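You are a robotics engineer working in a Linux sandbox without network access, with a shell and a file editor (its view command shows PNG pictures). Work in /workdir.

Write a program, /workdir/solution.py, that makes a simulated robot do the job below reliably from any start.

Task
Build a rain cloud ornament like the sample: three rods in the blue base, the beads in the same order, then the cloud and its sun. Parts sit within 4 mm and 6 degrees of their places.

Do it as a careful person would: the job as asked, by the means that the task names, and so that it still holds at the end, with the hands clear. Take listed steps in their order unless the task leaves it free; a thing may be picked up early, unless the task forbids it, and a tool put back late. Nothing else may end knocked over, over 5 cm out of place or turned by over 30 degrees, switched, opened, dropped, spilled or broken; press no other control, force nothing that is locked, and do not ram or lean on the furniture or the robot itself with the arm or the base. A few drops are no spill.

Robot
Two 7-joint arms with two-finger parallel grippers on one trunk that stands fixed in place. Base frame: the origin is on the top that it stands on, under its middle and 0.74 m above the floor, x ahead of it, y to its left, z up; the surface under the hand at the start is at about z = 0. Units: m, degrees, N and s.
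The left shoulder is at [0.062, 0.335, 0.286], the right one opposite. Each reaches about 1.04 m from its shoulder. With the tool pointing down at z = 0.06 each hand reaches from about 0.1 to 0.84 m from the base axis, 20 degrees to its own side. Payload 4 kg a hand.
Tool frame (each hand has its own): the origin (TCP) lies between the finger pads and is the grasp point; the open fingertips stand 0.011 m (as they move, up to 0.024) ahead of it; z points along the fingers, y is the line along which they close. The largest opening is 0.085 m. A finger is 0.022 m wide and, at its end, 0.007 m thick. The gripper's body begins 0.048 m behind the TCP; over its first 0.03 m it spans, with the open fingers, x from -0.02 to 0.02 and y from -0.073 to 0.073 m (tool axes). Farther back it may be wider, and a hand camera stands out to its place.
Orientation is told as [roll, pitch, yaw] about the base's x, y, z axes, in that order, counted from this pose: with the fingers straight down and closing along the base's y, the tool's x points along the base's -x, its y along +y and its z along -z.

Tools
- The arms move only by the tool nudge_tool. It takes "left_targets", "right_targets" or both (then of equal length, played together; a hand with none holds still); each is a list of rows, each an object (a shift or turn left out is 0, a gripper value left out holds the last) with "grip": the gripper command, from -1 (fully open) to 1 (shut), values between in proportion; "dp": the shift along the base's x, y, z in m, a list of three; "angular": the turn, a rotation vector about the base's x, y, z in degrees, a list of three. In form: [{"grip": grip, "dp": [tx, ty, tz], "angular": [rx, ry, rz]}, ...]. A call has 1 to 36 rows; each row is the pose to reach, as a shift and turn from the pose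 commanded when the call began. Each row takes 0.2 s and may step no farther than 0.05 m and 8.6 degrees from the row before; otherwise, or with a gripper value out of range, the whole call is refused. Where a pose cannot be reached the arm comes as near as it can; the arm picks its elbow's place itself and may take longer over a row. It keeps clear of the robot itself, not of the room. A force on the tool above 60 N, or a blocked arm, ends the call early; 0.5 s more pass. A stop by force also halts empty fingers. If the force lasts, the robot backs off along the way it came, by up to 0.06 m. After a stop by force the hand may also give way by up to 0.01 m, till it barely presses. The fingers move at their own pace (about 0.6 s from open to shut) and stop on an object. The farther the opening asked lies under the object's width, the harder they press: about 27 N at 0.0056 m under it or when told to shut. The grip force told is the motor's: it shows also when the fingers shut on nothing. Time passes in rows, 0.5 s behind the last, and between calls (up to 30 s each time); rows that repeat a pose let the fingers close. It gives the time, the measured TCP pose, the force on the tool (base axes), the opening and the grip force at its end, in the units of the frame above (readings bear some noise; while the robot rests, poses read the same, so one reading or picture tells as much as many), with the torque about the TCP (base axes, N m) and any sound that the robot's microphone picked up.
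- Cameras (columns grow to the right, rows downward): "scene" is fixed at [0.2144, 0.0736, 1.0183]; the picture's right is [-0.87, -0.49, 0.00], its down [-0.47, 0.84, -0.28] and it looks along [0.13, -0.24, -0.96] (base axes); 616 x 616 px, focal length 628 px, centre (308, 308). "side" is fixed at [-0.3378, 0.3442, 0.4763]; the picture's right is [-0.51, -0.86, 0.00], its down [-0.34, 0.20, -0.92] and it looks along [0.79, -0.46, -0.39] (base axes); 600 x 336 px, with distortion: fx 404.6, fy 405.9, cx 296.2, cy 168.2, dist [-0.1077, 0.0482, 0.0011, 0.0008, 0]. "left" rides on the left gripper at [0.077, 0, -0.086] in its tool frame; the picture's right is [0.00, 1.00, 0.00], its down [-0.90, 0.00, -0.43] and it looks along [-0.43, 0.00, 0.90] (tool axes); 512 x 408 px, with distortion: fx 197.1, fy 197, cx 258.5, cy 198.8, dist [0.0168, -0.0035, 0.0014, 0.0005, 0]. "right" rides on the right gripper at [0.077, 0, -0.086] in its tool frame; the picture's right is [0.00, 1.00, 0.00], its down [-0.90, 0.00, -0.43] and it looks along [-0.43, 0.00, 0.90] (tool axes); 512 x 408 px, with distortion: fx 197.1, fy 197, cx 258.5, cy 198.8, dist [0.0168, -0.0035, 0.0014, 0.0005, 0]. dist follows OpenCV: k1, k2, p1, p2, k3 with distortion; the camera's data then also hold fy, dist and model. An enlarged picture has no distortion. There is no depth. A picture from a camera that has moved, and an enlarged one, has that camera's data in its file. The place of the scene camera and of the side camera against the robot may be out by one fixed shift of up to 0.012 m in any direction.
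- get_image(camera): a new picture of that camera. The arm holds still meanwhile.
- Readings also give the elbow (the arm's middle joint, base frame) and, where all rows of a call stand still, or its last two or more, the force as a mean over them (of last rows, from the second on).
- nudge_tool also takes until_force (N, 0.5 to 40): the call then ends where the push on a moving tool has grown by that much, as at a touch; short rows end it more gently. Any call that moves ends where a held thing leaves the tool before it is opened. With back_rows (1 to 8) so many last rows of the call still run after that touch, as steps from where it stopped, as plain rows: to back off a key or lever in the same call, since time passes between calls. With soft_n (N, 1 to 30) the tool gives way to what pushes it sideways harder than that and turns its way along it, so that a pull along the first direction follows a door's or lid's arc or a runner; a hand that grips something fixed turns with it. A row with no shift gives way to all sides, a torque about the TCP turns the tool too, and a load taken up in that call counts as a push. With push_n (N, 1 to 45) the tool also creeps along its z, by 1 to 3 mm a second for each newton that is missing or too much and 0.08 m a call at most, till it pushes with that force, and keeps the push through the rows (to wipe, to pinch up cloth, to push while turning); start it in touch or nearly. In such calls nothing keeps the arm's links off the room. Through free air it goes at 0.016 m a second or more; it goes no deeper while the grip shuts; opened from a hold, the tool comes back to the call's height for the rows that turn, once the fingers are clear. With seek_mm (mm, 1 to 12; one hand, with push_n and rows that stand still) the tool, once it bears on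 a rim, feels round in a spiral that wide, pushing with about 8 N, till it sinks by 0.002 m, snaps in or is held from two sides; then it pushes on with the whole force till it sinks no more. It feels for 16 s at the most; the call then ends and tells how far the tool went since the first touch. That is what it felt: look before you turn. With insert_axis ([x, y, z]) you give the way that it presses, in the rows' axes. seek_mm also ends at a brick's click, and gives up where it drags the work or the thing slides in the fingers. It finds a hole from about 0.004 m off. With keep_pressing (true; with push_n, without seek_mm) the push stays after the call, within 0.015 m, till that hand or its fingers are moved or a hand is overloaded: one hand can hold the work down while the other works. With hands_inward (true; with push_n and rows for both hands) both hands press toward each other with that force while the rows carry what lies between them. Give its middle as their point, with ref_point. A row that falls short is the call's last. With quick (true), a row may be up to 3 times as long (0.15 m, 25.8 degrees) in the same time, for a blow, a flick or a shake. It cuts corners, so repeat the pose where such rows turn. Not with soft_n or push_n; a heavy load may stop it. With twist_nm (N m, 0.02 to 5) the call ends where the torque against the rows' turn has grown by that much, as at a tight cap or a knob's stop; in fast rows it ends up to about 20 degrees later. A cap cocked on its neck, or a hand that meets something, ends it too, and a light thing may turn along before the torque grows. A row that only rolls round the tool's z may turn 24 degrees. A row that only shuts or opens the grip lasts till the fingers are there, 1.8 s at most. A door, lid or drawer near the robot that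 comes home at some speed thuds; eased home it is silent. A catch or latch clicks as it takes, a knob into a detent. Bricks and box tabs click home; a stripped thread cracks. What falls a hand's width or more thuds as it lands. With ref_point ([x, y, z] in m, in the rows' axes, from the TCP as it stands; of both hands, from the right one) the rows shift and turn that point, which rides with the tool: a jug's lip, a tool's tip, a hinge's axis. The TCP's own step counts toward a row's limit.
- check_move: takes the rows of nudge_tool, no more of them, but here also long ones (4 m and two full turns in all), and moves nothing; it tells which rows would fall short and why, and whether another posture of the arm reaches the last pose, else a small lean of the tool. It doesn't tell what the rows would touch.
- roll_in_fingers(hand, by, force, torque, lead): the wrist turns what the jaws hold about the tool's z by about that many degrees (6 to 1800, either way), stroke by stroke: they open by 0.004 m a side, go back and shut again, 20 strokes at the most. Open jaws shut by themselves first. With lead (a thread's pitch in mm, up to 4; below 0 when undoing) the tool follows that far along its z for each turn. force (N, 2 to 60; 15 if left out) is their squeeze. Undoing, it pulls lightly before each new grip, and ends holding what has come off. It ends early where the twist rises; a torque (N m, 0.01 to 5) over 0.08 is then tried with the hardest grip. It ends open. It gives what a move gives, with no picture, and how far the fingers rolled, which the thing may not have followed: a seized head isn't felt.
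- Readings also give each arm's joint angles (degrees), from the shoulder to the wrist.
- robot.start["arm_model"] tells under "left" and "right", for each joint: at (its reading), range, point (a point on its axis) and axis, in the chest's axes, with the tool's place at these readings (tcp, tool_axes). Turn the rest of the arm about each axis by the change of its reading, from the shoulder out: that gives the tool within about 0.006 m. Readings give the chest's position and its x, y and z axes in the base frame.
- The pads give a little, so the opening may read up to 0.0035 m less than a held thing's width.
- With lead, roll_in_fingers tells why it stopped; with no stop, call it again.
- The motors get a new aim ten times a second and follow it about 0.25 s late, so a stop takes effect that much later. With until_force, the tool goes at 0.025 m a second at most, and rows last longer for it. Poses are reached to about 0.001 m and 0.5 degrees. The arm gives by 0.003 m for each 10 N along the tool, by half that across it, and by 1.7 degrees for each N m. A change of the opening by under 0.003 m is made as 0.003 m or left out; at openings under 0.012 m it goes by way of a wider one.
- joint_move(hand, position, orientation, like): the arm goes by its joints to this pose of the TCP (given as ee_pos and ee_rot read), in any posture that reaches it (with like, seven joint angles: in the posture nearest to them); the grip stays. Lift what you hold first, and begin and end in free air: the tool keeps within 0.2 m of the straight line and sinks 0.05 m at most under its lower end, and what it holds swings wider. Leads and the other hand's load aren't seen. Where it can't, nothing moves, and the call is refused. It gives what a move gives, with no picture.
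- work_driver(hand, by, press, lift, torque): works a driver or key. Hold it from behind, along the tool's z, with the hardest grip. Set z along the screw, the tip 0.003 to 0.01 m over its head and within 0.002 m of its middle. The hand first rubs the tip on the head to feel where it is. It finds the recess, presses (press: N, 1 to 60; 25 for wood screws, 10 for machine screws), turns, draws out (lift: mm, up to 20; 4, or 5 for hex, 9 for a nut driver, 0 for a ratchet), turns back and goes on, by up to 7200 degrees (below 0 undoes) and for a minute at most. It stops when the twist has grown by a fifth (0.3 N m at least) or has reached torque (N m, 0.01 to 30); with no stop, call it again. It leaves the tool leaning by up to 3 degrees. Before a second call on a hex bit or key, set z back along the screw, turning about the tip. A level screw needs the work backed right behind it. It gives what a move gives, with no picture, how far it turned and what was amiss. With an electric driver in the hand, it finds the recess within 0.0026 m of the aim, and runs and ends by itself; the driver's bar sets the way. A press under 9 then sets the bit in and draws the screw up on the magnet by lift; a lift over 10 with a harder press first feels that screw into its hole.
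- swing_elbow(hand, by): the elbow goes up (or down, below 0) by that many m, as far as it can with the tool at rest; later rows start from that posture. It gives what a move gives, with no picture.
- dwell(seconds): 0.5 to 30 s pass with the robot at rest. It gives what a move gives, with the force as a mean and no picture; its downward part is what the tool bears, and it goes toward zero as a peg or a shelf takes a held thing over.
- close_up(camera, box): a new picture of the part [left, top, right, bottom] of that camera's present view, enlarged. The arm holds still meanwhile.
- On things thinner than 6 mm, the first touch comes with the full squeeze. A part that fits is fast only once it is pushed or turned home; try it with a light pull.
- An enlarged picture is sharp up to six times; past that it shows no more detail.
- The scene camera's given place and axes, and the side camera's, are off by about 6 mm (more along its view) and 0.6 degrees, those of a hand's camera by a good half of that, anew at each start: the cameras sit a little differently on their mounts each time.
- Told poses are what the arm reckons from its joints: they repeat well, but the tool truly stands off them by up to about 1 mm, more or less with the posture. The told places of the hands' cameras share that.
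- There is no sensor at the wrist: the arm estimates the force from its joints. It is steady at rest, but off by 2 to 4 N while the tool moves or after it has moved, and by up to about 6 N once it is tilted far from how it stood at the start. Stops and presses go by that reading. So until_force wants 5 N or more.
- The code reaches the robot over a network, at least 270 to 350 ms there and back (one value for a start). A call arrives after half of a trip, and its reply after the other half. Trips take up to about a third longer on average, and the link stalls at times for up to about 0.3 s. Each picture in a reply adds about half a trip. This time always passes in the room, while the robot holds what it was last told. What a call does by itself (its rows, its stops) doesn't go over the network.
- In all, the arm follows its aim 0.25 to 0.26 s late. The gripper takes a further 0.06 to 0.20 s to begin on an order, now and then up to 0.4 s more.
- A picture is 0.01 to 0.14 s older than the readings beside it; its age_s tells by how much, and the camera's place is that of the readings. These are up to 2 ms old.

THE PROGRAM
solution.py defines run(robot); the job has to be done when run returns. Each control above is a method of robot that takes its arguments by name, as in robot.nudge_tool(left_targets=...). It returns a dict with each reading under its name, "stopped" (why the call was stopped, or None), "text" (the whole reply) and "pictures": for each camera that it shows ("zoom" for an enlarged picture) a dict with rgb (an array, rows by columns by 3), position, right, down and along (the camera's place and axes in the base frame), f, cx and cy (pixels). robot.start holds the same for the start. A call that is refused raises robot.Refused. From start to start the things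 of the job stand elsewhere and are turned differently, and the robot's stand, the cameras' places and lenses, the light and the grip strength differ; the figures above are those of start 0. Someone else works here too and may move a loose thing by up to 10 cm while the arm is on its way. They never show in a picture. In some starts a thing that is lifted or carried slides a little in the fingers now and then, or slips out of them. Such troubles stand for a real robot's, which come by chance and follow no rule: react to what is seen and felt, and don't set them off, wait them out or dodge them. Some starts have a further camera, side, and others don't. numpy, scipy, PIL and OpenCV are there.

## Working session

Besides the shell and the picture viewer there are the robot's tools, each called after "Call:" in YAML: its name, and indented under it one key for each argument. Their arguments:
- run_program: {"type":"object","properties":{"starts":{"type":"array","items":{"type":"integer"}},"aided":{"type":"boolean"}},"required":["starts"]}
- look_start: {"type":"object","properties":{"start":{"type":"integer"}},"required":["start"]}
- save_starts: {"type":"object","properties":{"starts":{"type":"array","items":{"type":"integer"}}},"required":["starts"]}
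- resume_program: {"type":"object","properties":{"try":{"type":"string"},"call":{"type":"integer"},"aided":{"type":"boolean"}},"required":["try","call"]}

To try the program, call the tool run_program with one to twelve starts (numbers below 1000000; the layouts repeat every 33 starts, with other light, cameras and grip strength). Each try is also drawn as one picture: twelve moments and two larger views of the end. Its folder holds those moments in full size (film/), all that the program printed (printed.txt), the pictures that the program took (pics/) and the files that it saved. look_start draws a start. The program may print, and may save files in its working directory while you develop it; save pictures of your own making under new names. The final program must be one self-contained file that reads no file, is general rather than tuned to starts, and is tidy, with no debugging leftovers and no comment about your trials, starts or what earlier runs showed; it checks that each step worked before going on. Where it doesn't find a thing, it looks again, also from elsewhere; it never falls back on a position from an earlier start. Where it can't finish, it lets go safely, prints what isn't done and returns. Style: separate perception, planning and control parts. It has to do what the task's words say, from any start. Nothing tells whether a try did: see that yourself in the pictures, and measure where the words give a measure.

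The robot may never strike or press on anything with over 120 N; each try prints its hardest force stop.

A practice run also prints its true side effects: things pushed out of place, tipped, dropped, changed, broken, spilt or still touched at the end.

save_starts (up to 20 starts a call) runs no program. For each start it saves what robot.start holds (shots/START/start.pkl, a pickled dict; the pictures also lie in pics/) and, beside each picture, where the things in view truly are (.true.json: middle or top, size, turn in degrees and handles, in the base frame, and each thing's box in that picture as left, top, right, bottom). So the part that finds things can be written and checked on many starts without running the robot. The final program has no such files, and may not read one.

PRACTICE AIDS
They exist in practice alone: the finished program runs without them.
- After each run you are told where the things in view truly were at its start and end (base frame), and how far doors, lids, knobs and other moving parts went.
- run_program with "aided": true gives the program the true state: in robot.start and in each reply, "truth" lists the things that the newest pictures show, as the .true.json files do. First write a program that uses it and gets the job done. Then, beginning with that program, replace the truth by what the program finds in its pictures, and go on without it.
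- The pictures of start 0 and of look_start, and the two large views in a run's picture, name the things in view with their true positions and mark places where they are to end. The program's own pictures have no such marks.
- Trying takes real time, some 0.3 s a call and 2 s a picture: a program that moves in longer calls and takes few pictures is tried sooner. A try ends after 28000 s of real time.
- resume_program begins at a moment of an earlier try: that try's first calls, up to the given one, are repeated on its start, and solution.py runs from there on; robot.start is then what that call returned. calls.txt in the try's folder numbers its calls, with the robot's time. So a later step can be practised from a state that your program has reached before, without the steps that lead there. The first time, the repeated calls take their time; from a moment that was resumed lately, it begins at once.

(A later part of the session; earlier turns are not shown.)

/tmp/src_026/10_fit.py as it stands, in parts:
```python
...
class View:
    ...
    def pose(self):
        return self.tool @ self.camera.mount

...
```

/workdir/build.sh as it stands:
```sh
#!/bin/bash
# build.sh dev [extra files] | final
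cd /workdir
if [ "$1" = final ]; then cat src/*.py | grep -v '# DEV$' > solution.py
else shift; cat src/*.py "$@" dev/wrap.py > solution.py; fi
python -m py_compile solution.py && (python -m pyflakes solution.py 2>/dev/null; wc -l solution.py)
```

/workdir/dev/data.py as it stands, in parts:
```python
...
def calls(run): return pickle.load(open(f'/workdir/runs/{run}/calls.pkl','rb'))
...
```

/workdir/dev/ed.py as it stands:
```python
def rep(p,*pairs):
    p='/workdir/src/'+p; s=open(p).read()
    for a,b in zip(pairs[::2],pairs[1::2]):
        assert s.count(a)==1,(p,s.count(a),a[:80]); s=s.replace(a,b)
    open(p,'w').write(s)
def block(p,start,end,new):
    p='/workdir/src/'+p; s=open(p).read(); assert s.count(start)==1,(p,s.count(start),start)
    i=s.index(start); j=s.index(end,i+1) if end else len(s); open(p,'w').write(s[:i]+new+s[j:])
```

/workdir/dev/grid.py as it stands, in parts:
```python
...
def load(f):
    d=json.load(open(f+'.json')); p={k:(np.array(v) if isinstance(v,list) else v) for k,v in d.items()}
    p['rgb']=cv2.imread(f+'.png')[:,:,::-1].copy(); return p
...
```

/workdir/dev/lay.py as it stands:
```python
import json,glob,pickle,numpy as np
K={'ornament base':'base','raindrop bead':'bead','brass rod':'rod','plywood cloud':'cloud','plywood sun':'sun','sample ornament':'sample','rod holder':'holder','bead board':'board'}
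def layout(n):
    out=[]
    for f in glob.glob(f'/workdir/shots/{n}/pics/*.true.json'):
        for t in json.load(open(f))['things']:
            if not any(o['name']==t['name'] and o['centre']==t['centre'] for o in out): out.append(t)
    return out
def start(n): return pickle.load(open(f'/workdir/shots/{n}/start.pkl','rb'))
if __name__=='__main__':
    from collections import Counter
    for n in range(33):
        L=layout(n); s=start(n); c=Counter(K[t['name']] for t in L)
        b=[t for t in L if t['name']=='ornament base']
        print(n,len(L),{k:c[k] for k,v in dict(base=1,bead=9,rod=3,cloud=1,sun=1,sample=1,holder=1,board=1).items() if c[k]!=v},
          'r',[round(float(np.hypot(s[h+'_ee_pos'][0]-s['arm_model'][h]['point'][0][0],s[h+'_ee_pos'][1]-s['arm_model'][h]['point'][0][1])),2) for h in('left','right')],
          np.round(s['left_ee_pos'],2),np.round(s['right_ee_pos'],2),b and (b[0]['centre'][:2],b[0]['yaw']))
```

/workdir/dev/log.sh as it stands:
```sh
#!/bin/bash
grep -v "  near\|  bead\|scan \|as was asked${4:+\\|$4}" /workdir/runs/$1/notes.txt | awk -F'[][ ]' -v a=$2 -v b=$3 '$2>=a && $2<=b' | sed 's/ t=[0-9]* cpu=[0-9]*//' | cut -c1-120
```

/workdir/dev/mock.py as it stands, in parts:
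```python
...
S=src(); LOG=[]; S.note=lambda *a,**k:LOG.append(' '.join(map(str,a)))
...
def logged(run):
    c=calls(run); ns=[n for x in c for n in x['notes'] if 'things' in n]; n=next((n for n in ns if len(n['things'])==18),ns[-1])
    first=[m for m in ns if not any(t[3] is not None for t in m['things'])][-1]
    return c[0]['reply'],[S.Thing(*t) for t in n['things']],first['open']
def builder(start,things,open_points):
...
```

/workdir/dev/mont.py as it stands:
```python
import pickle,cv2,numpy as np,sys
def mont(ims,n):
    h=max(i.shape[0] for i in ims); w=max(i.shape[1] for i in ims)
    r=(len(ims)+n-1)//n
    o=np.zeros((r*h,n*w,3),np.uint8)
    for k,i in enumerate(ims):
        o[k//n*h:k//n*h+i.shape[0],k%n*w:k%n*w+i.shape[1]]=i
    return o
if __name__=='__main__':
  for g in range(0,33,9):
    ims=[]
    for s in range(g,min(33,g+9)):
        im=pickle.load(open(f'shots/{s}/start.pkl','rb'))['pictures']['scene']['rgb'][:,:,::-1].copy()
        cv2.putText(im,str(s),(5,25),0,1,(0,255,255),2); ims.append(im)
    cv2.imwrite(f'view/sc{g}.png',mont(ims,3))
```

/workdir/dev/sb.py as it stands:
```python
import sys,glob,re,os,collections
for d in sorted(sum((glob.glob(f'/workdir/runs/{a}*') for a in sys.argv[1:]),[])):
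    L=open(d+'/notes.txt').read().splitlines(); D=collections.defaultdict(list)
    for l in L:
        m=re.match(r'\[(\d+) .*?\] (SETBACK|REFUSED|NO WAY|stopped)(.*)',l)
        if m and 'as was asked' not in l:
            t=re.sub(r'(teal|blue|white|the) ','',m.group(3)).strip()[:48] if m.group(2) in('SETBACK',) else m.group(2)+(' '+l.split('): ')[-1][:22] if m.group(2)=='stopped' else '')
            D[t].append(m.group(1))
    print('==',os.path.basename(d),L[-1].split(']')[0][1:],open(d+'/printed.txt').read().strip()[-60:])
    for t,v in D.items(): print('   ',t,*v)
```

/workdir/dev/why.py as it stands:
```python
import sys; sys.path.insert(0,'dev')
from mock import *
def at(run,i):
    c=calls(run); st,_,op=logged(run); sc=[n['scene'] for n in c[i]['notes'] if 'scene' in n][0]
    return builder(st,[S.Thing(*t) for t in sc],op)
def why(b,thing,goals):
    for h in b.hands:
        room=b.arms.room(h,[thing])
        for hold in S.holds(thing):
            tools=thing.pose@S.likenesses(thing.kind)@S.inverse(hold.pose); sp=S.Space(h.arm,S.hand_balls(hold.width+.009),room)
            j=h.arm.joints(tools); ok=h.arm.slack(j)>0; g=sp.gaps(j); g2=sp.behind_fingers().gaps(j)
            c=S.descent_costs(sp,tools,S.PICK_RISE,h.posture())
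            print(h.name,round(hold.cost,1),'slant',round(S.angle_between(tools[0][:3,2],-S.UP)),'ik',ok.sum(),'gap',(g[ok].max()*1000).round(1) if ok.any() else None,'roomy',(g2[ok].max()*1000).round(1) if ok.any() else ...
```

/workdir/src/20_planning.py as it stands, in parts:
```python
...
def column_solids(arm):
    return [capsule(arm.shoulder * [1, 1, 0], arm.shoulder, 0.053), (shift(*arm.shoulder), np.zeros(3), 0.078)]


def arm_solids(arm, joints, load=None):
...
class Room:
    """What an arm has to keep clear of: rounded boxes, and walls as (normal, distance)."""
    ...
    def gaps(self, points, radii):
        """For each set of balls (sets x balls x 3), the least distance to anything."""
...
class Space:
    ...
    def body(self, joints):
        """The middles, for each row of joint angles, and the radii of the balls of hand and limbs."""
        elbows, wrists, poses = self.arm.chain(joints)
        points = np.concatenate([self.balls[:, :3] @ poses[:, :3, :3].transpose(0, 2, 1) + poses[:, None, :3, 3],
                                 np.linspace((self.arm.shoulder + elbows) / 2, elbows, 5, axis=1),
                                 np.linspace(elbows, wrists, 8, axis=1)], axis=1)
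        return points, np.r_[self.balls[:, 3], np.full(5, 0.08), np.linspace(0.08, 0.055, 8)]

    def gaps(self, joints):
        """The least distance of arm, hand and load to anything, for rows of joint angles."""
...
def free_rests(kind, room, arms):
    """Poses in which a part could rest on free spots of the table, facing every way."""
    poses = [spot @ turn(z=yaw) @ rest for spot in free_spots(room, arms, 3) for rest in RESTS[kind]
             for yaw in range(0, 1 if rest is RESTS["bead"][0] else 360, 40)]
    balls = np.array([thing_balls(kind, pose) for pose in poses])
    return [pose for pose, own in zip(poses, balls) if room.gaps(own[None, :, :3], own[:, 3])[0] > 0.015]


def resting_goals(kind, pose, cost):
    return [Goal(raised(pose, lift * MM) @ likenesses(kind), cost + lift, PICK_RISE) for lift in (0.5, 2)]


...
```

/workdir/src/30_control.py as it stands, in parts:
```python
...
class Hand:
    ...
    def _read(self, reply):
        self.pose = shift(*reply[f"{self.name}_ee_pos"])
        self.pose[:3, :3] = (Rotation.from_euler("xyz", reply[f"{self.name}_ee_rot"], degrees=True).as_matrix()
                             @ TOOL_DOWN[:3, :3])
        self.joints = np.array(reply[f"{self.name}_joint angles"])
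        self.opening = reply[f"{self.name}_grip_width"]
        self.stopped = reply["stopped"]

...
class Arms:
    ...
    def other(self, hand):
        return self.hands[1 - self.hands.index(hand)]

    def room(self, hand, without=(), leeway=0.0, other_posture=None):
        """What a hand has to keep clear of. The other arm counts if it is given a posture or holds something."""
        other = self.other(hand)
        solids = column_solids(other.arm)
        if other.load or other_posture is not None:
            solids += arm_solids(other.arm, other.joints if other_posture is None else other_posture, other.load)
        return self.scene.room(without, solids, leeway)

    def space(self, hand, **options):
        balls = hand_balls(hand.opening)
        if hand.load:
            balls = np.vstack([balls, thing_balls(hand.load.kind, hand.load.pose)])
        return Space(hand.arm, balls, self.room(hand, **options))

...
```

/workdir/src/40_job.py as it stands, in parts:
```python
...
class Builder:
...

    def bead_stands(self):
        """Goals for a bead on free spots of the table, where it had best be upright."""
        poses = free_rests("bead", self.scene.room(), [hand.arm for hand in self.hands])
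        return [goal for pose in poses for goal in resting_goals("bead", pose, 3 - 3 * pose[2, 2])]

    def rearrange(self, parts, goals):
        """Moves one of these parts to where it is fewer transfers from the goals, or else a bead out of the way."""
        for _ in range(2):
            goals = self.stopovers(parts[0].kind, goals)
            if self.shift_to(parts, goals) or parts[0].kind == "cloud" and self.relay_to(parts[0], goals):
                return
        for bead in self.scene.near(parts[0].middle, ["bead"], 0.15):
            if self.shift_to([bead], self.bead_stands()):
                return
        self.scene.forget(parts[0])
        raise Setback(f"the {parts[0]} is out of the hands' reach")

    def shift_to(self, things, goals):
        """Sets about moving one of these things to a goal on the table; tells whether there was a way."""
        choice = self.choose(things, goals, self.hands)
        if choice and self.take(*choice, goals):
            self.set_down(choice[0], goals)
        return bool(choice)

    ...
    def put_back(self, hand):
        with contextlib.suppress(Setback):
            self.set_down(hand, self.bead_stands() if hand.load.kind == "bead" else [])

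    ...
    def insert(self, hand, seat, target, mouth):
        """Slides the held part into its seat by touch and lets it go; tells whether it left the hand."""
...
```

Call:
run_program:
  starts: [110,113,127,109]

```text
start 110: the program ran to its end; ended at 448 s after 233 calls; force stops 0; side effects: none; picture: runs/027_start110/film.png
truly, at the start (base frame, m): ornament base middle [0.328, -0.14, 0.015], turned 111.0 degrees; raindrop bead middle [0.224, -0.037, 0.014], turned 163.0 degrees; raindrop bead middle [0.197, 0.209, 0.014], turned 148.0 degrees; raindrop bead middle [0.15, 0.133, 0.026], turned -127.0 degrees; raindrop bead middle [0.115, -0.213, 0.014], turned 15.0 degrees; raindrop bead middle [0.282, 0.147, 0.026], turned 50.0 degrees; raindrop bead middle [0.054, 0.176, 0.014], turned 104.0 degrees; raindrop bead middle [0.251, -0.255, 0.014], turned 165.0 degrees; raindrop bead middle [0.147, -0.162, 0.014], turned -128.0 degrees; raindrop bead middle [0.046, -0.221, 0.014], turned 16.0 degrees; brass rod middle [0.339, -0.38, 0.076], turned -109.0 degrees; brass rod middle [0.324, -0.422, 0.076], turned -109.0 degrees; brass rod middle [0.31, -0.465, 0.076], turned -109.0 degrees; plywood cloud middle [0.145, -0.455, 0.029], turned 81.0 degrees; plywood sun middle [0.261, -0.469, 0.039], turned -109.0 degrees; rod holder middle [0.274, -0.416, 0.02], turned -109.0 degrees
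truly, at the end (base frame, m): ornament base middle [0.328, -0.14, 0.015], turned 111.0 degrees; raindrop bead middle [0.224, -0.037, 0.014], turned 163.0 degrees; raindrop bead middle [0.197, 0.209, 0.014], turned 148.0 degrees; raindrop bead middle [0.15, 0.133, 0.026], turned -127.0 degrees; raindrop bead middle [0.115, -0.213, 0.014], turned 15.0 degrees; raindrop bead middle [0.282, 0.147, 0.026], turned 50.0 degrees; raindrop bead middle [0.054, 0.176, 0.014], turned 104.0 degrees; raindrop bead middle [0.251, -0.255, 0.014], turned 165.0 degrees; raindrop bead middle [0.147, -0.162, 0.014], turned -128.0 degrees; raindrop bead middle [0.046, -0.221, 0.014], turned 16.0 degrees; brass rod middle [0.329, -0.14, 0.072], turned -100.0 degrees; brass rod middle [0.343, -0.179, 0.072], turned -85.0 degrees; brass rod middle [0.314, -0.101, 0.072], turned -9.0 degrees; plywood cloud middle [0.329, -0.139, 0.151], turned 111.0 degrees; plywood sun middle [0.261, -0.469, 0.039], turned -109.0 degrees; sample ornament middle [0.492, -0.306, 0.121], turned -87.0 degrees
The ornament is built.

start 113: the program ran to its end; ended at 302 s after 176 calls; force stops 0; side effects: none; picture: runs/027_start113/film.png
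truly, at the start (base frame, m): ornament base middle [0.337, 0.22, 0.015], turned 170.0 degrees; raindrop bead middle [0.215, -0.137, 0.014], turned 159.0 degrees; raindrop bead middle [-0.024, 0.156, 0.014], turned 75.0 degrees; raindrop bead middle [0.189, 0.119, 0.026], turned -144.0 degrees; raindrop bead middle [0.366, 0.028, 0.014], turned 101.0 degrees; raindrop bead middle [0.236, 0.001, 0.014], turned 159.0 degrees; raindrop bead middle [0.298, -0.057, 0.014], turned -142.0 degrees; raindrop bead middle [0.406, -0.11, 0.014], turned -79.0 degrees; raindrop bead middle [0.181, -0.082, 0.014], turned 152.0 degrees; raindrop bead middle [0.264, -0.241, 0.014], turned 60.0 degrees; brass rod middle [0.464, -0.227, 0.076], turned -68.0 degrees; brass rod middle [0.481, -0.269, 0.076], turned -68.0 degrees; brass rod middle [0.497, -0.31, 0.076], turned -68.0 degrees; plywood cloud middle [0.55, -0.148, 0.029], turned -175.0 degrees; plywood sun middle [0.463, -0.345, 0.039], turned -68.0 degrees; rod holder middle [0.438, -0.296, 0.02], turned -68.0 degrees
truly, at the end (base frame, m): ornament base middle [0.337, 0.22, 0.015], turned 170.0 degrees; raindrop bead middle [0.215, -0.137, 0.014], turned 159.0 degrees; raindrop bead middle [-0.024, 0.156, 0.014], turned 75.0 degrees; raindrop bead middle [0.189, 0.119, 0.026], turned -144.0 degrees; raindrop bead middle [0.366, 0.028, 0.014], turned 101.0 degrees; raindrop bead middle [0.236, 0.001, 0.014], turned 159.0 degrees; raindrop bead middle [0.298, -0.057, 0.014], turned -142.0 degrees; raindrop bead middle [0.406, -0.11, 0.014], turned -79.0 degrees; raindrop bead middle [0.181, -0.082, 0.014], turned 152.0 degrees; raindrop bead middle [0.264, -0.241, 0.014], turned 60.0 degrees; brass rod middle [0.338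, 0.221, 0.072], turned 19.0 degrees; brass rod middle [0.379, 0.213, 0.072], turned -55.0 degrees; brass rod middle [0.297, 0.228, 0.072], turned -26.0 degrees; plywood cloud middle [0.338, 0.221, 0.151], turned 170.0 degrees; plywood sun middle [0.463, -0.345, 0.039], turned -68.0 degrees; bead board middle [0.159, 0.116, 0.01], turned -50.0 degrees
The ornament is built.

start 127: the program ran to its end; ended at 435 s after 225 calls; force stops 0; side effects: none; picture: runs/027_start127/film.png
truly, at the start (base frame, m): ornament base middle [0.295, -0.19, 0.015], turned -90.0 degrees; raindrop bead middle [0.265, -0.024, 0.014], turned -7.0 degrees; raindrop bead middle [0.399, -0.182, 0.014], turned -134.0 degrees; raindrop bead middle [0.208, 0.174, 0.014], turned 26.0 degrees; raindrop bead middle [0.221, -0.136, 0.014], turned -47.0 degrees; raindrop bead middle [0.23, -0.197, 0.014], turned 84.0 degrees; raindrop bead middle [0.385, -0.027, 0.014], turned -161.0 degrees; raindrop bead middle [0.399, 0.133, 0.014], turned 121.0 degrees; raindrop bead middle [0.27, -0.083, 0.014], turned -123.0 degrees; raindrop bead middle [0.067, 0.108, 0.011], turned 87.0 degrees; brass rod middle [0.322, -0.44, 0.076], turned -118.0 degrees; brass rod middle [0.301, -0.48, 0.076], turned -118.0 degrees; brass rod middle [0.279, -0.52, 0.076], turned -118.0 degrees; plywood cloud middle [0.138, -0.15, 0.029], turned -85.0 degrees; plywood sun middle [0.23, -0.516, 0.039], turned -118.0 degrees; sample ornament middle [0.528, -0.298, 0.121], turned -112.0 degrees
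truly, at the end (base frame, m): ornament base middle [0.295, -0.19, 0.015], turned -90.0 degrees; raindrop bead middle [0.265, -0.024, 0.014], turned -7.0 degrees; raindrop bead middle [0.399, -0.182, 0.014], turned -134.0 degrees; raindrop bead middle [0.208, 0.174, 0.014], turned 26.0 degrees; raindrop bead middle [0.221, -0.136, 0.014], turned -47.0 degrees; raindrop bead middle [0.23, -0.197, 0.014], turned 84.0 degrees; raindrop bead middle [0.385, -0.027, 0.014], turned -161.0 degrees; raindrop bead middle [0.399, 0.133, 0.014], turned 121.0 degrees; raindrop bead middle [0.27, -0.083, 0.014], turned -123.0 degrees; raindrop bead middle [0.067, 0.108, 0.011], turned 87.0 degrees; brass rod middle [0.295, -0.19, 0.072], turned -90.0 degrees; brass rod middle [0.295, -0.148, 0.072], turned 0.0 degrees; brass rod middle [0.295, -0.232, 0.072], turned -45.0 degrees; plywood cloud middle [0.295, -0.191, 0.151], turned -90.0 degrees; plywood sun middle [0.23, -0.516, 0.039], turned -118.0 degrees; bead board middle [0.181, 0.043, 0.01], turned -74.0 degrees
The ornament is built.

start 109: the program ran to its end; ended at 385 s after 207 calls; force stops 0; side effects: none; picture: runs/027_start109/film.png
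truly, at the start (base frame, m): ornament base middle [0.375, -0.362, 0.015], turned -115.0 degrees; raindrop bead middle [0.2, -0.138, 0.014], turned 95.0 degrees; raindrop bead middle [0.377, -0.006, 0.014], turned -80.0 degrees; raindrop bead middle [0.172, 0.057, 0.026], turned 163.0 degrees; raindrop bead middle [0.325, -0.086, 0.014], turned -28.0 degrees; raindrop bead middle [0.136, -0.16, 0.014], turned 2.0 degrees; raindrop bead middle [0.338, -0.176, 0.014], turned 136.0 degrees; raindrop bead middle [0.26, 0.159, 0.014], turned 90.0 degrees; raindrop bead middle [0.378, -0.097, 0.014], turned 74.0 degrees; raindrop bead middle [0.201, 0.137, 0.026], turned -24.0 degrees; brass rod middle [0.254, -0.398, 0.076], turned -91.0 degrees; brass rod middle [0.254, -0.443, 0.076], turned -91.0 degrees; brass rod middle [0.253, -0.488, 0.076], turned -91.0 degrees; plywood cloud middle [0.156, -0.271, 0.029], turned -108.0 degrees; plywood sun middle [0.208, -0.507, 0.039], turned -91.0 degrees; sample ornament middle [0.523, -0.384, 0.121], turned -84.0 degrees
truly, at the end (base frame, m): ornament base middle [0.375, -0.362, 0.015], turned -115.0 degrees; raindrop bead middle [0.2, -0.138, 0.014], turned 95.0 degrees; raindrop bead middle [0.377, -0.006, 0.014], turned -80.0 degrees; raindrop bead middle [0.172, 0.057, 0.026], turned 163.0 degrees; raindrop bead middle [0.325, -0.086, 0.014], turned -28.0 degrees; raindrop bead middle [0.136, -0.16, 0.014], turned 2.0 degrees; raindrop bead middle [0.338, -0.176, 0.014], turned 136.0 degrees; raindrop bead middle [0.26, 0.159, 0.014], turned 90.0 degrees; raindrop bead middle [0.378, -0.097, 0.014], turned 74.0 degrees; raindrop bead middle [0.201, 0.137, 0.026], turned -24.0 degrees; brass rod middle [0.375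, -0.361, 0.072], turned -85.0 degrees; brass rod middle [0.393, -0.323, 0.072], turned -85.0 degrees; brass rod middle [0.358, -0.4, 0.072], turned -41.0 degrees; plywood cloud middle [0.375, -0.362, 0.151], turned -115.0 degrees; plywood sun middle [0.208, -0.507, 0.039], turned -91.0 degrees; sample ornament middle [0.523, -0.384, 0.121], turned -84.0 degrees
The ornament is built.
```

```bash
cd /workdir && for s in 110 113 127 109; do echo == $s; dev/log.sh 027_start$s 135 300 "mouth\|measure base" ; done; cat > dev/short.py <<'E'
import sys; sys.path.insert(0,'/workdir/dev')
from data import *
for d in sorted(glob.glob(f'/workdir/runs/{sys.argv[1]}*')):
    c=calls(os.path.basename(d))
    k=[i for i,x in enumerate(c) if 'out of reach' in x['reply'].get('text','')]
    f=[(round(float(np.linalg.norm(x['reply'][h+'_wrist_force']))),i) for i,x in enumerate(c) for h in('left','right') if h+'_wrist_force' in x['reply']]
    print(os.path.basename(d),sorted(f)[-3:],k,k and [l for l in c[k[0]]['reply']['text'].split('\n') if 'out of reach' in l][0][50:230])
E
python dev/short.py 027
```

```text
== 110
[137] SETBACK DEV DROP cloud
[144] seated? cloud 0.02 228 [0.3 2.1 0.5] [-0.2  0.   1.3]
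[145] seated? cloud 0.02 228 [0.  0.3 0.2] [-0.  -0.   0.1]
[148] seated? cloud 0.03 225 [ 0.9  0.3 -1. ] [-0.5 -0.1 -0.7]
[149] seated? cloud 0.03 225 [ 0.9  0.3 -1. ] [-0.5 -0.1 -0.6]
[160]   fallen cloud 0.89 0.93 250 [401.9  25.2   7.3] 87.0
[160] PLAN cloud left 2.1 slant 0 open 0.07450000000000001 [401.9  25.2   7.5]
[163] measure cloud 0.12 114 [13.   3.1 -0.1] z 7.4 lean 90
[163] SETBACK the cloud is not where it was
[175]   fallen cloud 0.78 0.94 233 [487.6  54.6   7.8] 86.6
[175] PLAN cloud left 2.0 slant 0 open 0.07450000000000001 [487.6  54.6   7.5]
[178] measure cloud 0.86 135 [ 0.  -0.1 -0.2] z 7.3 lean 90
[181] grip 0.0573 [ 0.3 -0.3 -0.1]
[182] hold out 9 9 5.5
[185] held cloud 0.8 132 [-0.2 -0.5 -0.1] [-0.1  0.2 -0.5] w 0.0573
[185] PLAN cloud right 4.8 slant 12 open 0.031 [456.  -71.9 277.9]
[188] measure cloud 0.8 148 [ 0.1  0.4 -1.3] z 258.6 lean 0
[191] grip 0.0144 [ 0.3 -0.5  0.1]
[207] measure cloud 0.85 165 [ 0.6 -0.4 -1.6] z -1.1 lean 0
[207] FORCE RELAY True
[207] PLAN cloud right 1.1 slant 12 open 0.031 [456.6 -72.4  16.9]
[210] measure cloud 0.85 169 [ 0.   0.1 -0.4] z -1.5 lean 0
[213] grip 0.0147 [-0.   0.7  0.7]
[217] held cloud 0.79 154 [-0.2  0.1  0.3] [-0.1 -0.3  0.1] w 0.0144
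[223] insert cloud lift 0 depth 17.5 short -1.5 False
[226] seated? cloud 0.85 167 [ 0.3 -0.  -1.9] [0.4 0.5 0.3]
[231] seated? cloud 0.84 228 [ 1.8  0.5 -1.1] [0.1 0.7 0.4]
== 113
[140] SETBACK DEV DROP cloud
[144] seated? cloud 0.03 219 [-0.1 -0.6 -1. ] [ 0.1 -0.8  0.4]
[145] seated? cloud 0.03 219 [-0.  -0.7 -1.3] [-0.3 -0.9  0.5]
[147] seated? cloud 0.01 228 [-0.5 -0.2 -0.3] [-0.   0.2 -0.3]
[148] seated? cloud 0.01 228 [-0.7 -0.3 -0.5] [ 0.  -0.1 -0. ]
[152]   large cloud 0.79 0.85 1.0
[152] PLAN cloud left 2.9 slant 12 open 0.031 [442.  -26.5  17.5]
[156] measure cloud 0.84 167 [-0.6  1.6 -1.1] z -1.6 lean 0
[159] grip 0.0145 [-0.5 -0.4  0.8]
[162] held cloud 0.8 156 [-0.5 -0.1  0.1] [ 0.1 -0.2  0.1] w 0.0145
[168] insert cloud lift 0 depth 16.6 short -0.6 False
[171] seated? cloud 0.84 167 [-0.1 -0.1 -0.9] [-0.3  0.   0.2]
[174] seated? cloud 0.85 218 [ 1.   1.4 -0.6] [-0.9  0.1  0.4]
== 127
[135] grip 0.0144 [ 0.2 -0.4  0.6]
[143] SETBACK DEV DROP cloud
[147] seated? cloud 0.17 219 [-0.7  0.1 -1.6] [ 0.8  0.1 -0.6]
[148] seated? cloud 0.16 219 [-1.2 -1.2 -1. ] [-0.2  0.6 -0.3]
[151] seated? cloud 0.03 229 [ 0.7 -0.3 -1.1] [0.7 0.1 0.8]
[152] seated? cloud 0.02 228 [-0.2 -0.5  0.6] [-1.1  0.  -0.9]
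[164]   fallen cloud 0.86 0.8 251 [471.7  34.7   7. ] 89.6
[164] PLAN cloud right 2.1 slant 0 open 0.07450000000000001 [471.7  34.7   7.5]
[167] measure cloud 0.84 153 [ 0.  -0.2  0.2] z 7.7 lean 90
[170] grip 0.0574 [ 0.4 -0.2 -0.3]
[171] hold out 14 14 6.5
[175] held cloud 0.82 154 [-0.8 -0.2 -0.2] [ 0.1 -0.3  0.1] w 0.0574
[175] PLAN cloud left 4.3 slant 24 open 0.031 [472.2 -86.7 278.6]
[178] measure cloud 0.84 144 [-1.2 -1.5 -0.4] z 260.1 lean 0
[181] grip 0.0144 [-0.5 -0.1  0.3]
[196] measure cloud 0.92 163 [ 1.1  0.  -0.2] z 0.3 lean 0
[196] FORCE RELAY True
[196] PLAN cloud left 2.8 slant 12 open 0.031 [473.1 -88.   18.3]
[202] measure cloud 0.86 161 [-0.9  0.1 -1.2] z -0.9 lean 0
[205] grip 0.0144 [ 0.6 -0.2  0.3]
[208] held cloud 0.89 136 [ 0.4  0.  -0.3] [ 0.   0.2 -0.1] w 0.0144
[214] insert cloud lift 0 depth 17.3 short -1.3 False
[217] seated? cloud 0.9 159 [ 0.2  0.2 -0.8] [-0.5  0.2 -0. ]
[223] seated? cloud 0.83 219 [ 1.  -0.4 -0.6] [-0.4  0.6 -0.3]
== 109
[140] held rod 0.58 60 [0.5 0.  0.3] [-0.   0.3  0. ] w 0.0059
[146] insert rod lift 0 depth 23.9 short 0.1 False
[149] seated? rod 0.7 34 [-0.8 -0.1 -0.3] [-0.1  0.2  0. ]
[149] PLAN cloud left 4.2 slant 40 open 0.031 [ 155.4 -272.    17.1]
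[154] measure cloud 0.87 169 [ 0.5  1.4 -0.6] z -1.6 lean 0
[157] grip 0.0148 [-0.5 -0.   0.4]
[166] SETBACK DEV DROP cloud
[170] seated? cloud 0.05 219 [ 0.4 -1.6  1.7] [ 0.1  0.5 -0.1]
[171] seated? cloud 0.05 219 [ 0.2 -2.4  2.1] [-0.3  0.5 -0.5]
[175] seated? cloud 0.01 225 [-0.2 -0.7 -0.3] [-0.1  0.4  0.4]
[176] seated? cloud 0.03 225 [ 0.3 -2.2 -1.7] [-0.7  0.2  0.7]
[180]   large cloud 0.84 0.92 1.0
[180] PLAN cloud right 2.4 slant 12 open 0.031 [366.8 107.9  16.2]
[185] measure cloud 0.88 161 [0.7 0.5 1. ] z -0.8 lean 0
[188] grip 0.0144 [-1.  -0.8  0.3]
[192] held cloud 0.85 134 [0.9 0.  0.1] [-0.   0.4  0. ] w 0.0144
[198] insert cloud lift 0 depth 16.9 short -0.9 False
[201] seated? cloud 0.87 159 [-0.3  0.5 -0.9] [-0.3 -0.1  0.4]
[205] seated? cloud 0.84 229 [ 0.7 -0.4 -1.2] [0.  0.4 0.3]
027_start109 [(3, 164), (3, 167), (4, 172)] [66] rm can: row 19 (row 19: the arm would meet the other arm; short by 0.021 m and 2.0 degrees)
027_start110 [(8, 192), (8, 193), (8, 195)] [] []
027_start113 [(5, 85), (5, 86), (5, 124)] [] []
027_start127 [(3, 188), (3, 189), (3, 207)] [] []
```

```bash
cd /workdir && python - <<'E'
import sys; sys.path.insert(0,'dev')
from ed import *
block('40_job.py','    def bead_stands(self)','    def rearrange(','''    def stands(self, kind):
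        """Goals for a part on free spots of the table, where it had best be upright."""
        poses = free_rests(kind, self.scene.room(), [hand.arm for hand in self.hands])
        return [goal for pose in poses for goal in resting_goals(kind, pose, 3 - 3 * pose[2, 2])]

''')
rep('40_job.py','self.shift_to([bead], self.bead_stands())','self.shift_to([bead], self.stands("bead"))',
'self.bead_stands() if hand.load.kind == "bead" else []','self.stands(hand.load.kind) if hand.load.kind in ("bead", "cloud") else []')
E
python dev/monte_flat.py 55 56; dev/log.sh 027_start109 30 110 "mouth"; python - <<'E'
import sys; sys.path.insert(0,'/workdir/dev')
from why import *
c=calls('027_start109')
for i in range(62,70): print(i,c[i]['name'],c[i]['reply'].get('left_joint angles'),c[i]['reply'].get('right_joint angles'))
b=builder(*logged('027_start109')); r=c[66]['reply']
for h in b.hands: h._read(r)
for h in b.hands:
    o=b.arms.other(h); sp=b.arms.space(h); p,rr=sp.body(h.joints)
    for k,s in enumerate(S.arm_solids(o.arm,o.joints)+S.column_solids(o.arm)):
        g=S.Room([s],S.NO_WALLS).gaps(p[0][:,None],0.0)-rr; print(h.name,k,round(g.min()*1000),g.argmin()-len(g))
E
```

```text
55 122 48 None picks 4 ['hold out 0 18 []', 'SETBACK the cloud could not be handed over', 'hold out 16 19 5.6']
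[30]   in holder rod 0.84 38
[30]   in holder rod 0.88 38
[30]   in holder rod 0.89 39
[30]   in holder sun 0.51 202
[63]   large cloud 0.62 0.84 1.0
[65] REFUSED joint_move it found no way there; nothing moved
[70] sample 0.77 [['blue', 'white', 'teal'], ['teal', 'blue', 'white'], ['white', 'teal', 'blue']] -1 True
[74] measure base 0.9 190 [-0.7  0.1 -1.2] z -0.3 lean 0
[74] base side -1 -114.82912613710505
[74] PLAN rod left 2.4 slant 20 open 0.022 [ 254.2 -397.    76.6]
[80] measure rod 0.87 39 [-0.3 -1.1 -0.1] z 10.5 lean 0
[83] grip 0.0056 [-0.  -0.1 -0.2]
[89] held rod 0.59 64 [-0.1  0.  -0.9] [-0.  -0.2 -0. ] w 0.0056
[91] measure base 0.92 105 [0.1 0.3 0.9] z 0.6 lean 0
[95] insert rod lift 0 depth 23.5 short 0.5 False
[98] seated? rod 0.88 38 [-0.2  0.3 -0.9] [0.3 0.  0.1]
[98] PLAN rod left 2.3 slant 20 open 0.022 [ 253.5 -442.    76.7]
[103] measure rod 0.89 39 [-0.4 -0.7 -0.1] z 10.6 lean 0
[106] grip 0.0056 [0.4 0.1 0.7]
62 close_up None None
63 close_up None None
64 joint_move [40.0, -5.1, -4.2, 85.0, -0.4, 94.9, 0.9] [-56.2, -8.1, 2.6, 50.0, 1.1, 110.0, -0.5]
65 joint_move None None
66 nudge_tool [83.7, 58.8, -0.3, 37.6, 48.7, 87.0, -6.3] [-56.1, -8.0, 2.6, 50.0, 1.2, 110.1, -0.5]
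67 joint_move [56.5, 26.8, -0.7, 59.1, 24.7, 95.9, -3.2] [-56.1, -8.0, 2.6, 50.0, 1.1, 110.1, -0.5]
68 joint_move [36.1, -5.2, 5.4, 80.1, 0.6, 105.1, -0.6] [-56.1, -8.0, 2.6, 50.0, 1.2, 110.1, -0.5]
69 joint_move [36.1, -5.1, 5.4, 80.0, 0.7, 105.1, -0.5] [-38.5, -15.7, -0.2, 141.0, -68.8, 35.0, -83.4]
left 0 -55 -2
left 1 108 -4
left 2 239 -1
left 3 224 -1
left 4 234 -1
left 5 86 -17
left 6 61 -17
right 0 122 -12
right 1 -67 -13
right 2 -52 -13
right 3 104 -13
right 4 214 -13
right 5 536 -13
right 6 511 -13
```

```bash
cd /workdir && (OMP_NUM_THREADS=1 timeout 1500 python dev/mock.py '023*' '024*' '025*' > /tmp/mock_all 2>&1 &) ; ./build.sh dev
```

```text
2302 solution.py
```

Call:
run_program:
  starts: [131,138,146]

```text
start 131: the program ran to its end; ended at 708 s after 395 calls; force stops 0; side effects: none; picture: runs/028_start131/film.png
truly, at the start (base frame, m): ornament base middle [0.275, 0.004, 0.015], turned -162.0 degrees; raindrop bead middle [0.172, 0.158, 0.014], turned -157.0 degrees; raindrop bead middle [-0.027, 0.273, 0.014], turned 95.0 degrees; raindrop bead middle [0.032, 0.159, 0.026], turned -79.0 degrees; raindrop bead middle [-0.123, 0.147, 0.014], turned 148.0 degrees; raindrop bead middle [-0.074, 0.218, 0.01], turned 158.0 degrees; raindrop bead middle [0.105, 0.052, 0.014], turned 7.0 degrees; raindrop bead middle [-0.1, 0.224, 0.014], turned 39.0 degrees; raindrop bead middle [0.122, -0.028, 0.014], turned -106.0 degrees; raindrop bead middle [0.156, 0.105, 0.014], turned 37.0 degrees; brass rod middle [0.307, -0.139, 0.076], turned -34.0 degrees; brass rod middle [0.344, -0.165, 0.076], turned -34.0 degrees; brass rod middle [0.381, -0.19, 0.076], turned -34.0 degrees; plywood cloud middle [0.467, -0.124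, 0.029], turned 7.0 degrees; plywood sun middle [0.372, -0.238, 0.039], turned -34.0 degrees; rod holder middle [0.324, -0.211, 0.02], turned -34.0 degrees
truly, at the end (base frame, m): ornament base middle [0.275, 0.004, 0.015], turned -162.0 degrees; raindrop bead middle [0.315, 0.017, 0.044], turned -156.0 degrees; raindrop bead middle [0.235, -0.009, 0.044], turned -37.0 degrees; raindrop bead middle [0.275, 0.004, 0.044], turned -43.0 degrees; raindrop bead middle [0.235, -0.009, 0.071], turned 171.0 degrees; raindrop bead middle [0.235, -0.009, 0.098], turned -40.0 degrees; raindrop bead middle [0.276, 0.005, 0.098], turned -49.0 degrees; raindrop bead middle [0.315, 0.017, 0.071], turned 75.0 degrees; raindrop bead middle [0.315, 0.018, 0.098], turned -121.0 degrees; raindrop bead middle [0.276, 0.004, 0.071], turned 19.0 degrees; brass rod middle [0.235, -0.009, 0.072], turned -26.0 degrees; brass rod middle [0.315, 0.017, 0.072], turned 3.0 degrees; brass rod middle [0.275, 0.004, 0.072], turned 18.0 degrees; plywood cloud middle [0.274, 0.005, 0.151], turned -162.0 degrees; plywood sun middle [0.235, -0.007, 0.172], turned 18.0 degrees; sample ornament middle [0.494, 0.082, 0.121], turned -56.0 degrees
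The ornament is built.

start 138: the program ran to its end; ended at 685 s after 396 calls; force stops 0; side effects: none; picture: runs/028_start138/film.png
truly, at the start (base frame, m): ornament base middle [0.364, 0.104, 0.015], turned 164.0 degrees; raindrop bead middle [-0.051, 0.066, 0.014], turned 40.0 degrees; raindrop bead middle [0.192, 0.145, 0.014], turned -178.0 degrees; raindrop bead middle [0.064, 0.185, 0.014], turned -168.0 degrees; raindrop bead middle [0.319, -0.06, 0.014], turned -44.0 degrees; raindrop bead middle [-0.028, 0.109, 0.014], turned -21.0 degrees; raindrop bead middle [0.164, -0.018, 0.014], turned 118.0 degrees; raindrop bead middle [0.425, -0.077, 0.014], turned -115.0 degrees; raindrop bead middle [0.177, 0.069, 0.026], turned 61.0 degrees; raindrop bead middle [0.218, -0.157, 0.014], turned 129.0 degrees; brass rod middle [0.411, -0.174, 0.076], turned -34.0 degrees; brass rod middle [0.448, -0.2, 0.076], turned -34.0 degrees; brass rod middle [0.485, -0.225, 0.076], turned -34.0 degrees; plywood cloud middle [0.294, -0.379, 0.029], turned -47.0 degrees; plywood sun middle [0.476, -0.273, 0.039], turned -34.0 degrees; rod holder middle [0.428, -0.247, 0.02], turned -34.0 degrees
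truly, at the end (base frame, m): ornament base middle [0.364, 0.104, 0.015], turned 164.0 degrees; raindrop bead middle [0.324, 0.116, 0.098], turned 144.0 degrees; raindrop bead middle [0.405, 0.093, 0.071], turned 129.0 degrees; raindrop bead middle [0.324, 0.115, 0.071], turned -121.0 degrees; raindrop bead middle [0.405, 0.093, 0.098], turned -54.0 degrees; raindrop bead middle [0.405, 0.093, 0.044], turned -61.0 degrees; raindrop bead middle [0.324, 0.116, 0.044], turned 112.0 degrees; raindrop bead middle [0.365, 0.105, 0.098], turned -97.0 degrees; raindrop bead middle [0.364, 0.104, 0.044], turned 13.0 degrees; raindrop bead middle [0.365, 0.104, 0.071], turned 163.0 degrees; brass rod middle [0.364, 0.104, 0.072], turned -15.0 degrees; brass rod middle [0.405, 0.093, 0.072], turned -15.0 degrees; brass rod middle [0.324, 0.116, 0.072], turned -18.0 degrees; plywood cloud middle [0.364, 0.104, 0.151], turned 164.0 degrees; plywood sun middle [0.325, 0.115, 0.172], turned -16.0 degrees; bead board middle [0.103, 0.088, 0.01], turned -45.0 degrees
The ornament is built.

start 146: the program ran to its end; ended at 671 s after 396 calls; force stops 0; side effects: none; picture: runs/028_start146/film.png
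truly, at the start (base frame, m): ornament base middle [0.337, 0.22, 0.015], turned 170.0 degrees; raindrop bead middle [0.215, -0.137, 0.014], turned 159.0 degrees; raindrop bead middle [-0.024, 0.156, 0.014], turned 75.0 degrees; raindrop bead middle [0.189, 0.119, 0.026], turned -144.0 degrees; raindrop bead middle [0.366, 0.028, 0.014], turned 101.0 degrees; raindrop bead middle [0.236, 0.001, 0.014], turned 159.0 degrees; raindrop bead middle [0.298, -0.057, 0.014], turned -142.0 degrees; raindrop bead middle [0.406, -0.11, 0.014], turned -79.0 degrees; raindrop bead middle [0.181, -0.082, 0.014], turned 152.0 degrees; raindrop bead middle [0.264, -0.241, 0.014], turned 60.0 degrees; brass rod middle [0.464, -0.227, 0.076], turned -68.0 degrees; brass rod middle [0.481, -0.269, 0.076], turned -68.0 degrees; brass rod middle [0.497, -0.31, 0.076], turned -68.0 degrees; plywood cloud middle [0.55, -0.148, 0.029], turned -175.0 degrees; plywood sun middle [0.463, -0.345, 0.039], turned -68.0 degrees; sample ornament middle [0.538, 0.078, 0.121], turned -62.0 degrees
truly, at the end (base frame, m): ornament base middle [0.337, 0.22, 0.015], turned 170.0 degrees; raindrop bead middle [0.297, 0.228, 0.098], turned 99.0 degrees; raindrop bead middle [0.296, 0.227, 0.044], turned 26.0 degrees; raindrop bead middle [0.297, 0.228, 0.071], turned 167.0 degrees; raindrop bead middle [0.337, 0.22, 0.044], turned 93.0 degrees; raindrop bead middle [0.338, 0.22, 0.071], turned 141.0 degrees; raindrop bead middle [0.379, 0.213, 0.071], turned -52.0 degrees; raindrop bead middle [0.338, 0.221, 0.098], turned -79.0 degrees; raindrop bead middle [0.38, 0.213, 0.098], turned -158.0 degrees; raindrop bead middle [0.379, 0.213, 0.044], turned 99.0 degrees; brass rod middle [0.338,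 0.22, 0.072], turned 19.0 degrees; brass rod middle [0.379, 0.213, 0.072], turned -55.0 degrees; brass rod middle [0.296, 0.228, 0.072], turned -25.0 degrees; plywood cloud middle [0.338, 0.221, 0.151], turned 170.0 degrees; plywood sun middle [0.298, 0.228, 0.172], turned -10.0 degrees; bead board middle [0.159, 0.116, 0.01], turned -50.0 degrees
The ornament is built.
```

```bash
cd /workdir && python dev/sb.py 028; grep -v '\[\] picks' /tmp/mock_all; wc -l /tmp/mock_all; grep -c "NO WAY" /tmp/mock_all; python dev/resume.py 026_start131 345
```

```text
== 028_start131 393 t=705 cpu=49 The ornament is built.
== 028_start138 394 t=681 cpu=35 The ornament is built.
    fingers met something on their way to bead 316
== 028_start146 394 t=668 cpu=35 The ornament is built.
    bead is not where it was 266
33 /tmp/mock_all
0
2323 solution.py
```

Call:
resume_program:
  try: "026_start131"
  call: 345

```text
start 131: the program ran to its end; ended at 942 s after 146 calls; force stops 0; side effects: none; picture: runs/029_start131/film.png
truly, at the start (base frame, m): ornament base middle [0.275, 0.004, 0.015], turned -162.0 degrees; raindrop bead middle [0.172, 0.158, 0.014], turned -157.0 degrees; raindrop bead middle [-0.027, 0.273, 0.014], turned 95.0 degrees; raindrop bead middle [0.032, 0.159, 0.026], turned -79.0 degrees; raindrop bead middle [-0.123, 0.147, 0.014], turned 148.0 degrees; raindrop bead middle [-0.074, 0.218, 0.01], turned 158.0 degrees; raindrop bead middle [0.105, 0.052, 0.014], turned 7.0 degrees; raindrop bead middle [-0.1, 0.224, 0.014], turned 39.0 degrees; raindrop bead middle [0.122, -0.028, 0.014], turned -106.0 degrees; raindrop bead middle [0.156, 0.105, 0.014], turned 37.0 degrees; brass rod middle [0.307, -0.139, 0.076],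 turned -34.0 degrees; brass rod middle [0.344, -0.165, 0.076], turned -34.0 degrees; brass rod middle [0.381, -0.19, 0.076], turned -34.0 degrees; plywood cloud middle [0.467, -0.124, 0.029], turned 7.0 degrees; plywood sun middle [0.372, -0.238, 0.039], turned -34.0 degrees; rod holder middle [0.324, -0.211, 0.02], turned -34.0 degrees
truly, at the end (base frame, m): ornament base middle [0.275, 0.004, 0.015], turned -162.0 degrees; raindrop bead middle [0.275, 0.004, 0.071], turned -149.0 degrees; raindrop bead middle [0.235, -0.009, 0.044], turned -50.0 degrees; raindrop bead middle [0.275, 0.004, 0.044], turned -44.0 degrees; raindrop bead middle [0.235, -0.009, 0.071], turned 172.0 degrees; raindrop bead middle [0.235, -0.009, 0.098], turned 85.0 degrees; raindrop bead middle [0.276, 0.004, 0.098], turned -47.0 degrees; raindrop bead middle [0.315, 0.017, 0.071], turned 40.0 degrees; raindrop bead middle [0.316, 0.017, 0.098], turned -124.0 degrees; raindrop bead middle [0.315, 0.017, 0.044], turned 18.0 degrees; brass rod middle [0.235, -0.009, 0.072], turned -27.0 degrees; brass rod middle [0.315, 0.017, 0.072], turned 3.0 degrees; brass rod middle [0.275, 0.004, 0.072], turned 18.0 degrees; plywood cloud middle [0.274, 0.004, 0.151], turned -162.0 degrees; plywood sun middle [0.235, -0.009, 0.172], turned 18.0 degrees; rod holder middle [0.323, -0.212, 0.02], turned -34.0 degrees
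The ornament is built.
```

```bash
cd /workdir && python dev/sb.py 029; python dev/resume.py 026_start146 339
```

```text
== 029_start131 144 t=939 cpu=54 The ornament is built.
    NO WAY 9
    stopped the held thing left th 57
    bead did not come along 57
2323 solution.py
```

Call:
resume_program:
  try: "026_start146"
  call: 339

```text
start 146: the program ran to its end; ended at 832 s after 122 calls; force stops 0; side effects: none; picture: runs/030_start146/film.png
truly, at the start (base frame, m): ornament base middle [0.337, 0.22, 0.015], turned 170.0 degrees; raindrop bead middle [0.215, -0.137, 0.014], turned 159.0 degrees; raindrop bead middle [-0.024, 0.156, 0.014], turned 75.0 degrees; raindrop bead middle [0.189, 0.119, 0.026], turned -144.0 degrees; raindrop bead middle [0.366, 0.028, 0.014], turned 101.0 degrees; raindrop bead middle [0.236, 0.001, 0.014], turned 159.0 degrees; raindrop bead middle [0.298, -0.057, 0.014], turned -142.0 degrees; raindrop bead middle [0.406, -0.11, 0.014], turned -79.0 degrees; raindrop bead middle [0.181, -0.082, 0.014], turned 152.0 degrees; raindrop bead middle [0.264, -0.241, 0.014], turned 60.0 degrees; brass rod middle [0.464, -0.227, 0.076], turned -68.0 degrees; brass rod middle [0.481, -0.269, 0.076], turned -68.0 degrees; brass rod middle [0.497, -0.31, 0.076], turned -68.0 degrees; plywood cloud middle [0.55, -0.148, 0.029], turned -175.0 degrees; plywood sun middle [0.463, -0.345, 0.039], turned -68.0 degrees; sample ornament middle [0.538, 0.078, 0.121], turned -62.0 degrees
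truly, at the end (base frame, m): ornament base middle [0.337, 0.22, 0.015], turned 170.0 degrees; raindrop bead middle [0.296, 0.228, 0.098], turned -150.0 degrees; raindrop bead middle [0.296, 0.228, 0.044], turned 45.0 degrees; raindrop bead middle [0.297, 0.228, 0.071], turned -174.0 degrees; raindrop bead middle [0.337, 0.22, 0.044], turned 96.0 degrees; raindrop bead middle [0.338, 0.221, 0.071], turned 152.0 degrees; raindrop bead middle [0.379, 0.213, 0.071], turned -95.0 degrees; raindrop bead middle [0.337, 0.221, 0.098], turned -77.0 degrees; raindrop bead middle [0.379, 0.213, 0.098], turned -157.0 degrees; raindrop bead middle [0.379, 0.213, 0.044], turned 112.0 degrees; brass rod middle [0.338, 0.221, 0.072], turned 20.0 degrees; brass rod middle [0.379, 0.213, 0.072], turned -55.0 degrees; brass rod middle [0.296, 0.228, 0.072], turned -25.0 degrees; plywood cloud middle [0.337, 0.221, 0.151], turned 170.0 degrees; plywood sun middle [0.297, 0.228, 0.172], turned -10.0 degrees; bead board middle [0.159, 0.116, 0.01], turned -50.0 degrees
The ornament is built.
```

```bash
cd /workdir && python dev/sb.py 030; grep -c "hold out" runs/030_start146/notes.txt; ./build.sh dev
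```

```text
== 030_start146 120 t=829 cpu=35 The ornament is built.
    REFUSED 33
    stopped the held thing left th 67
    right arm did not get through 67
1
2302 solution.py
```

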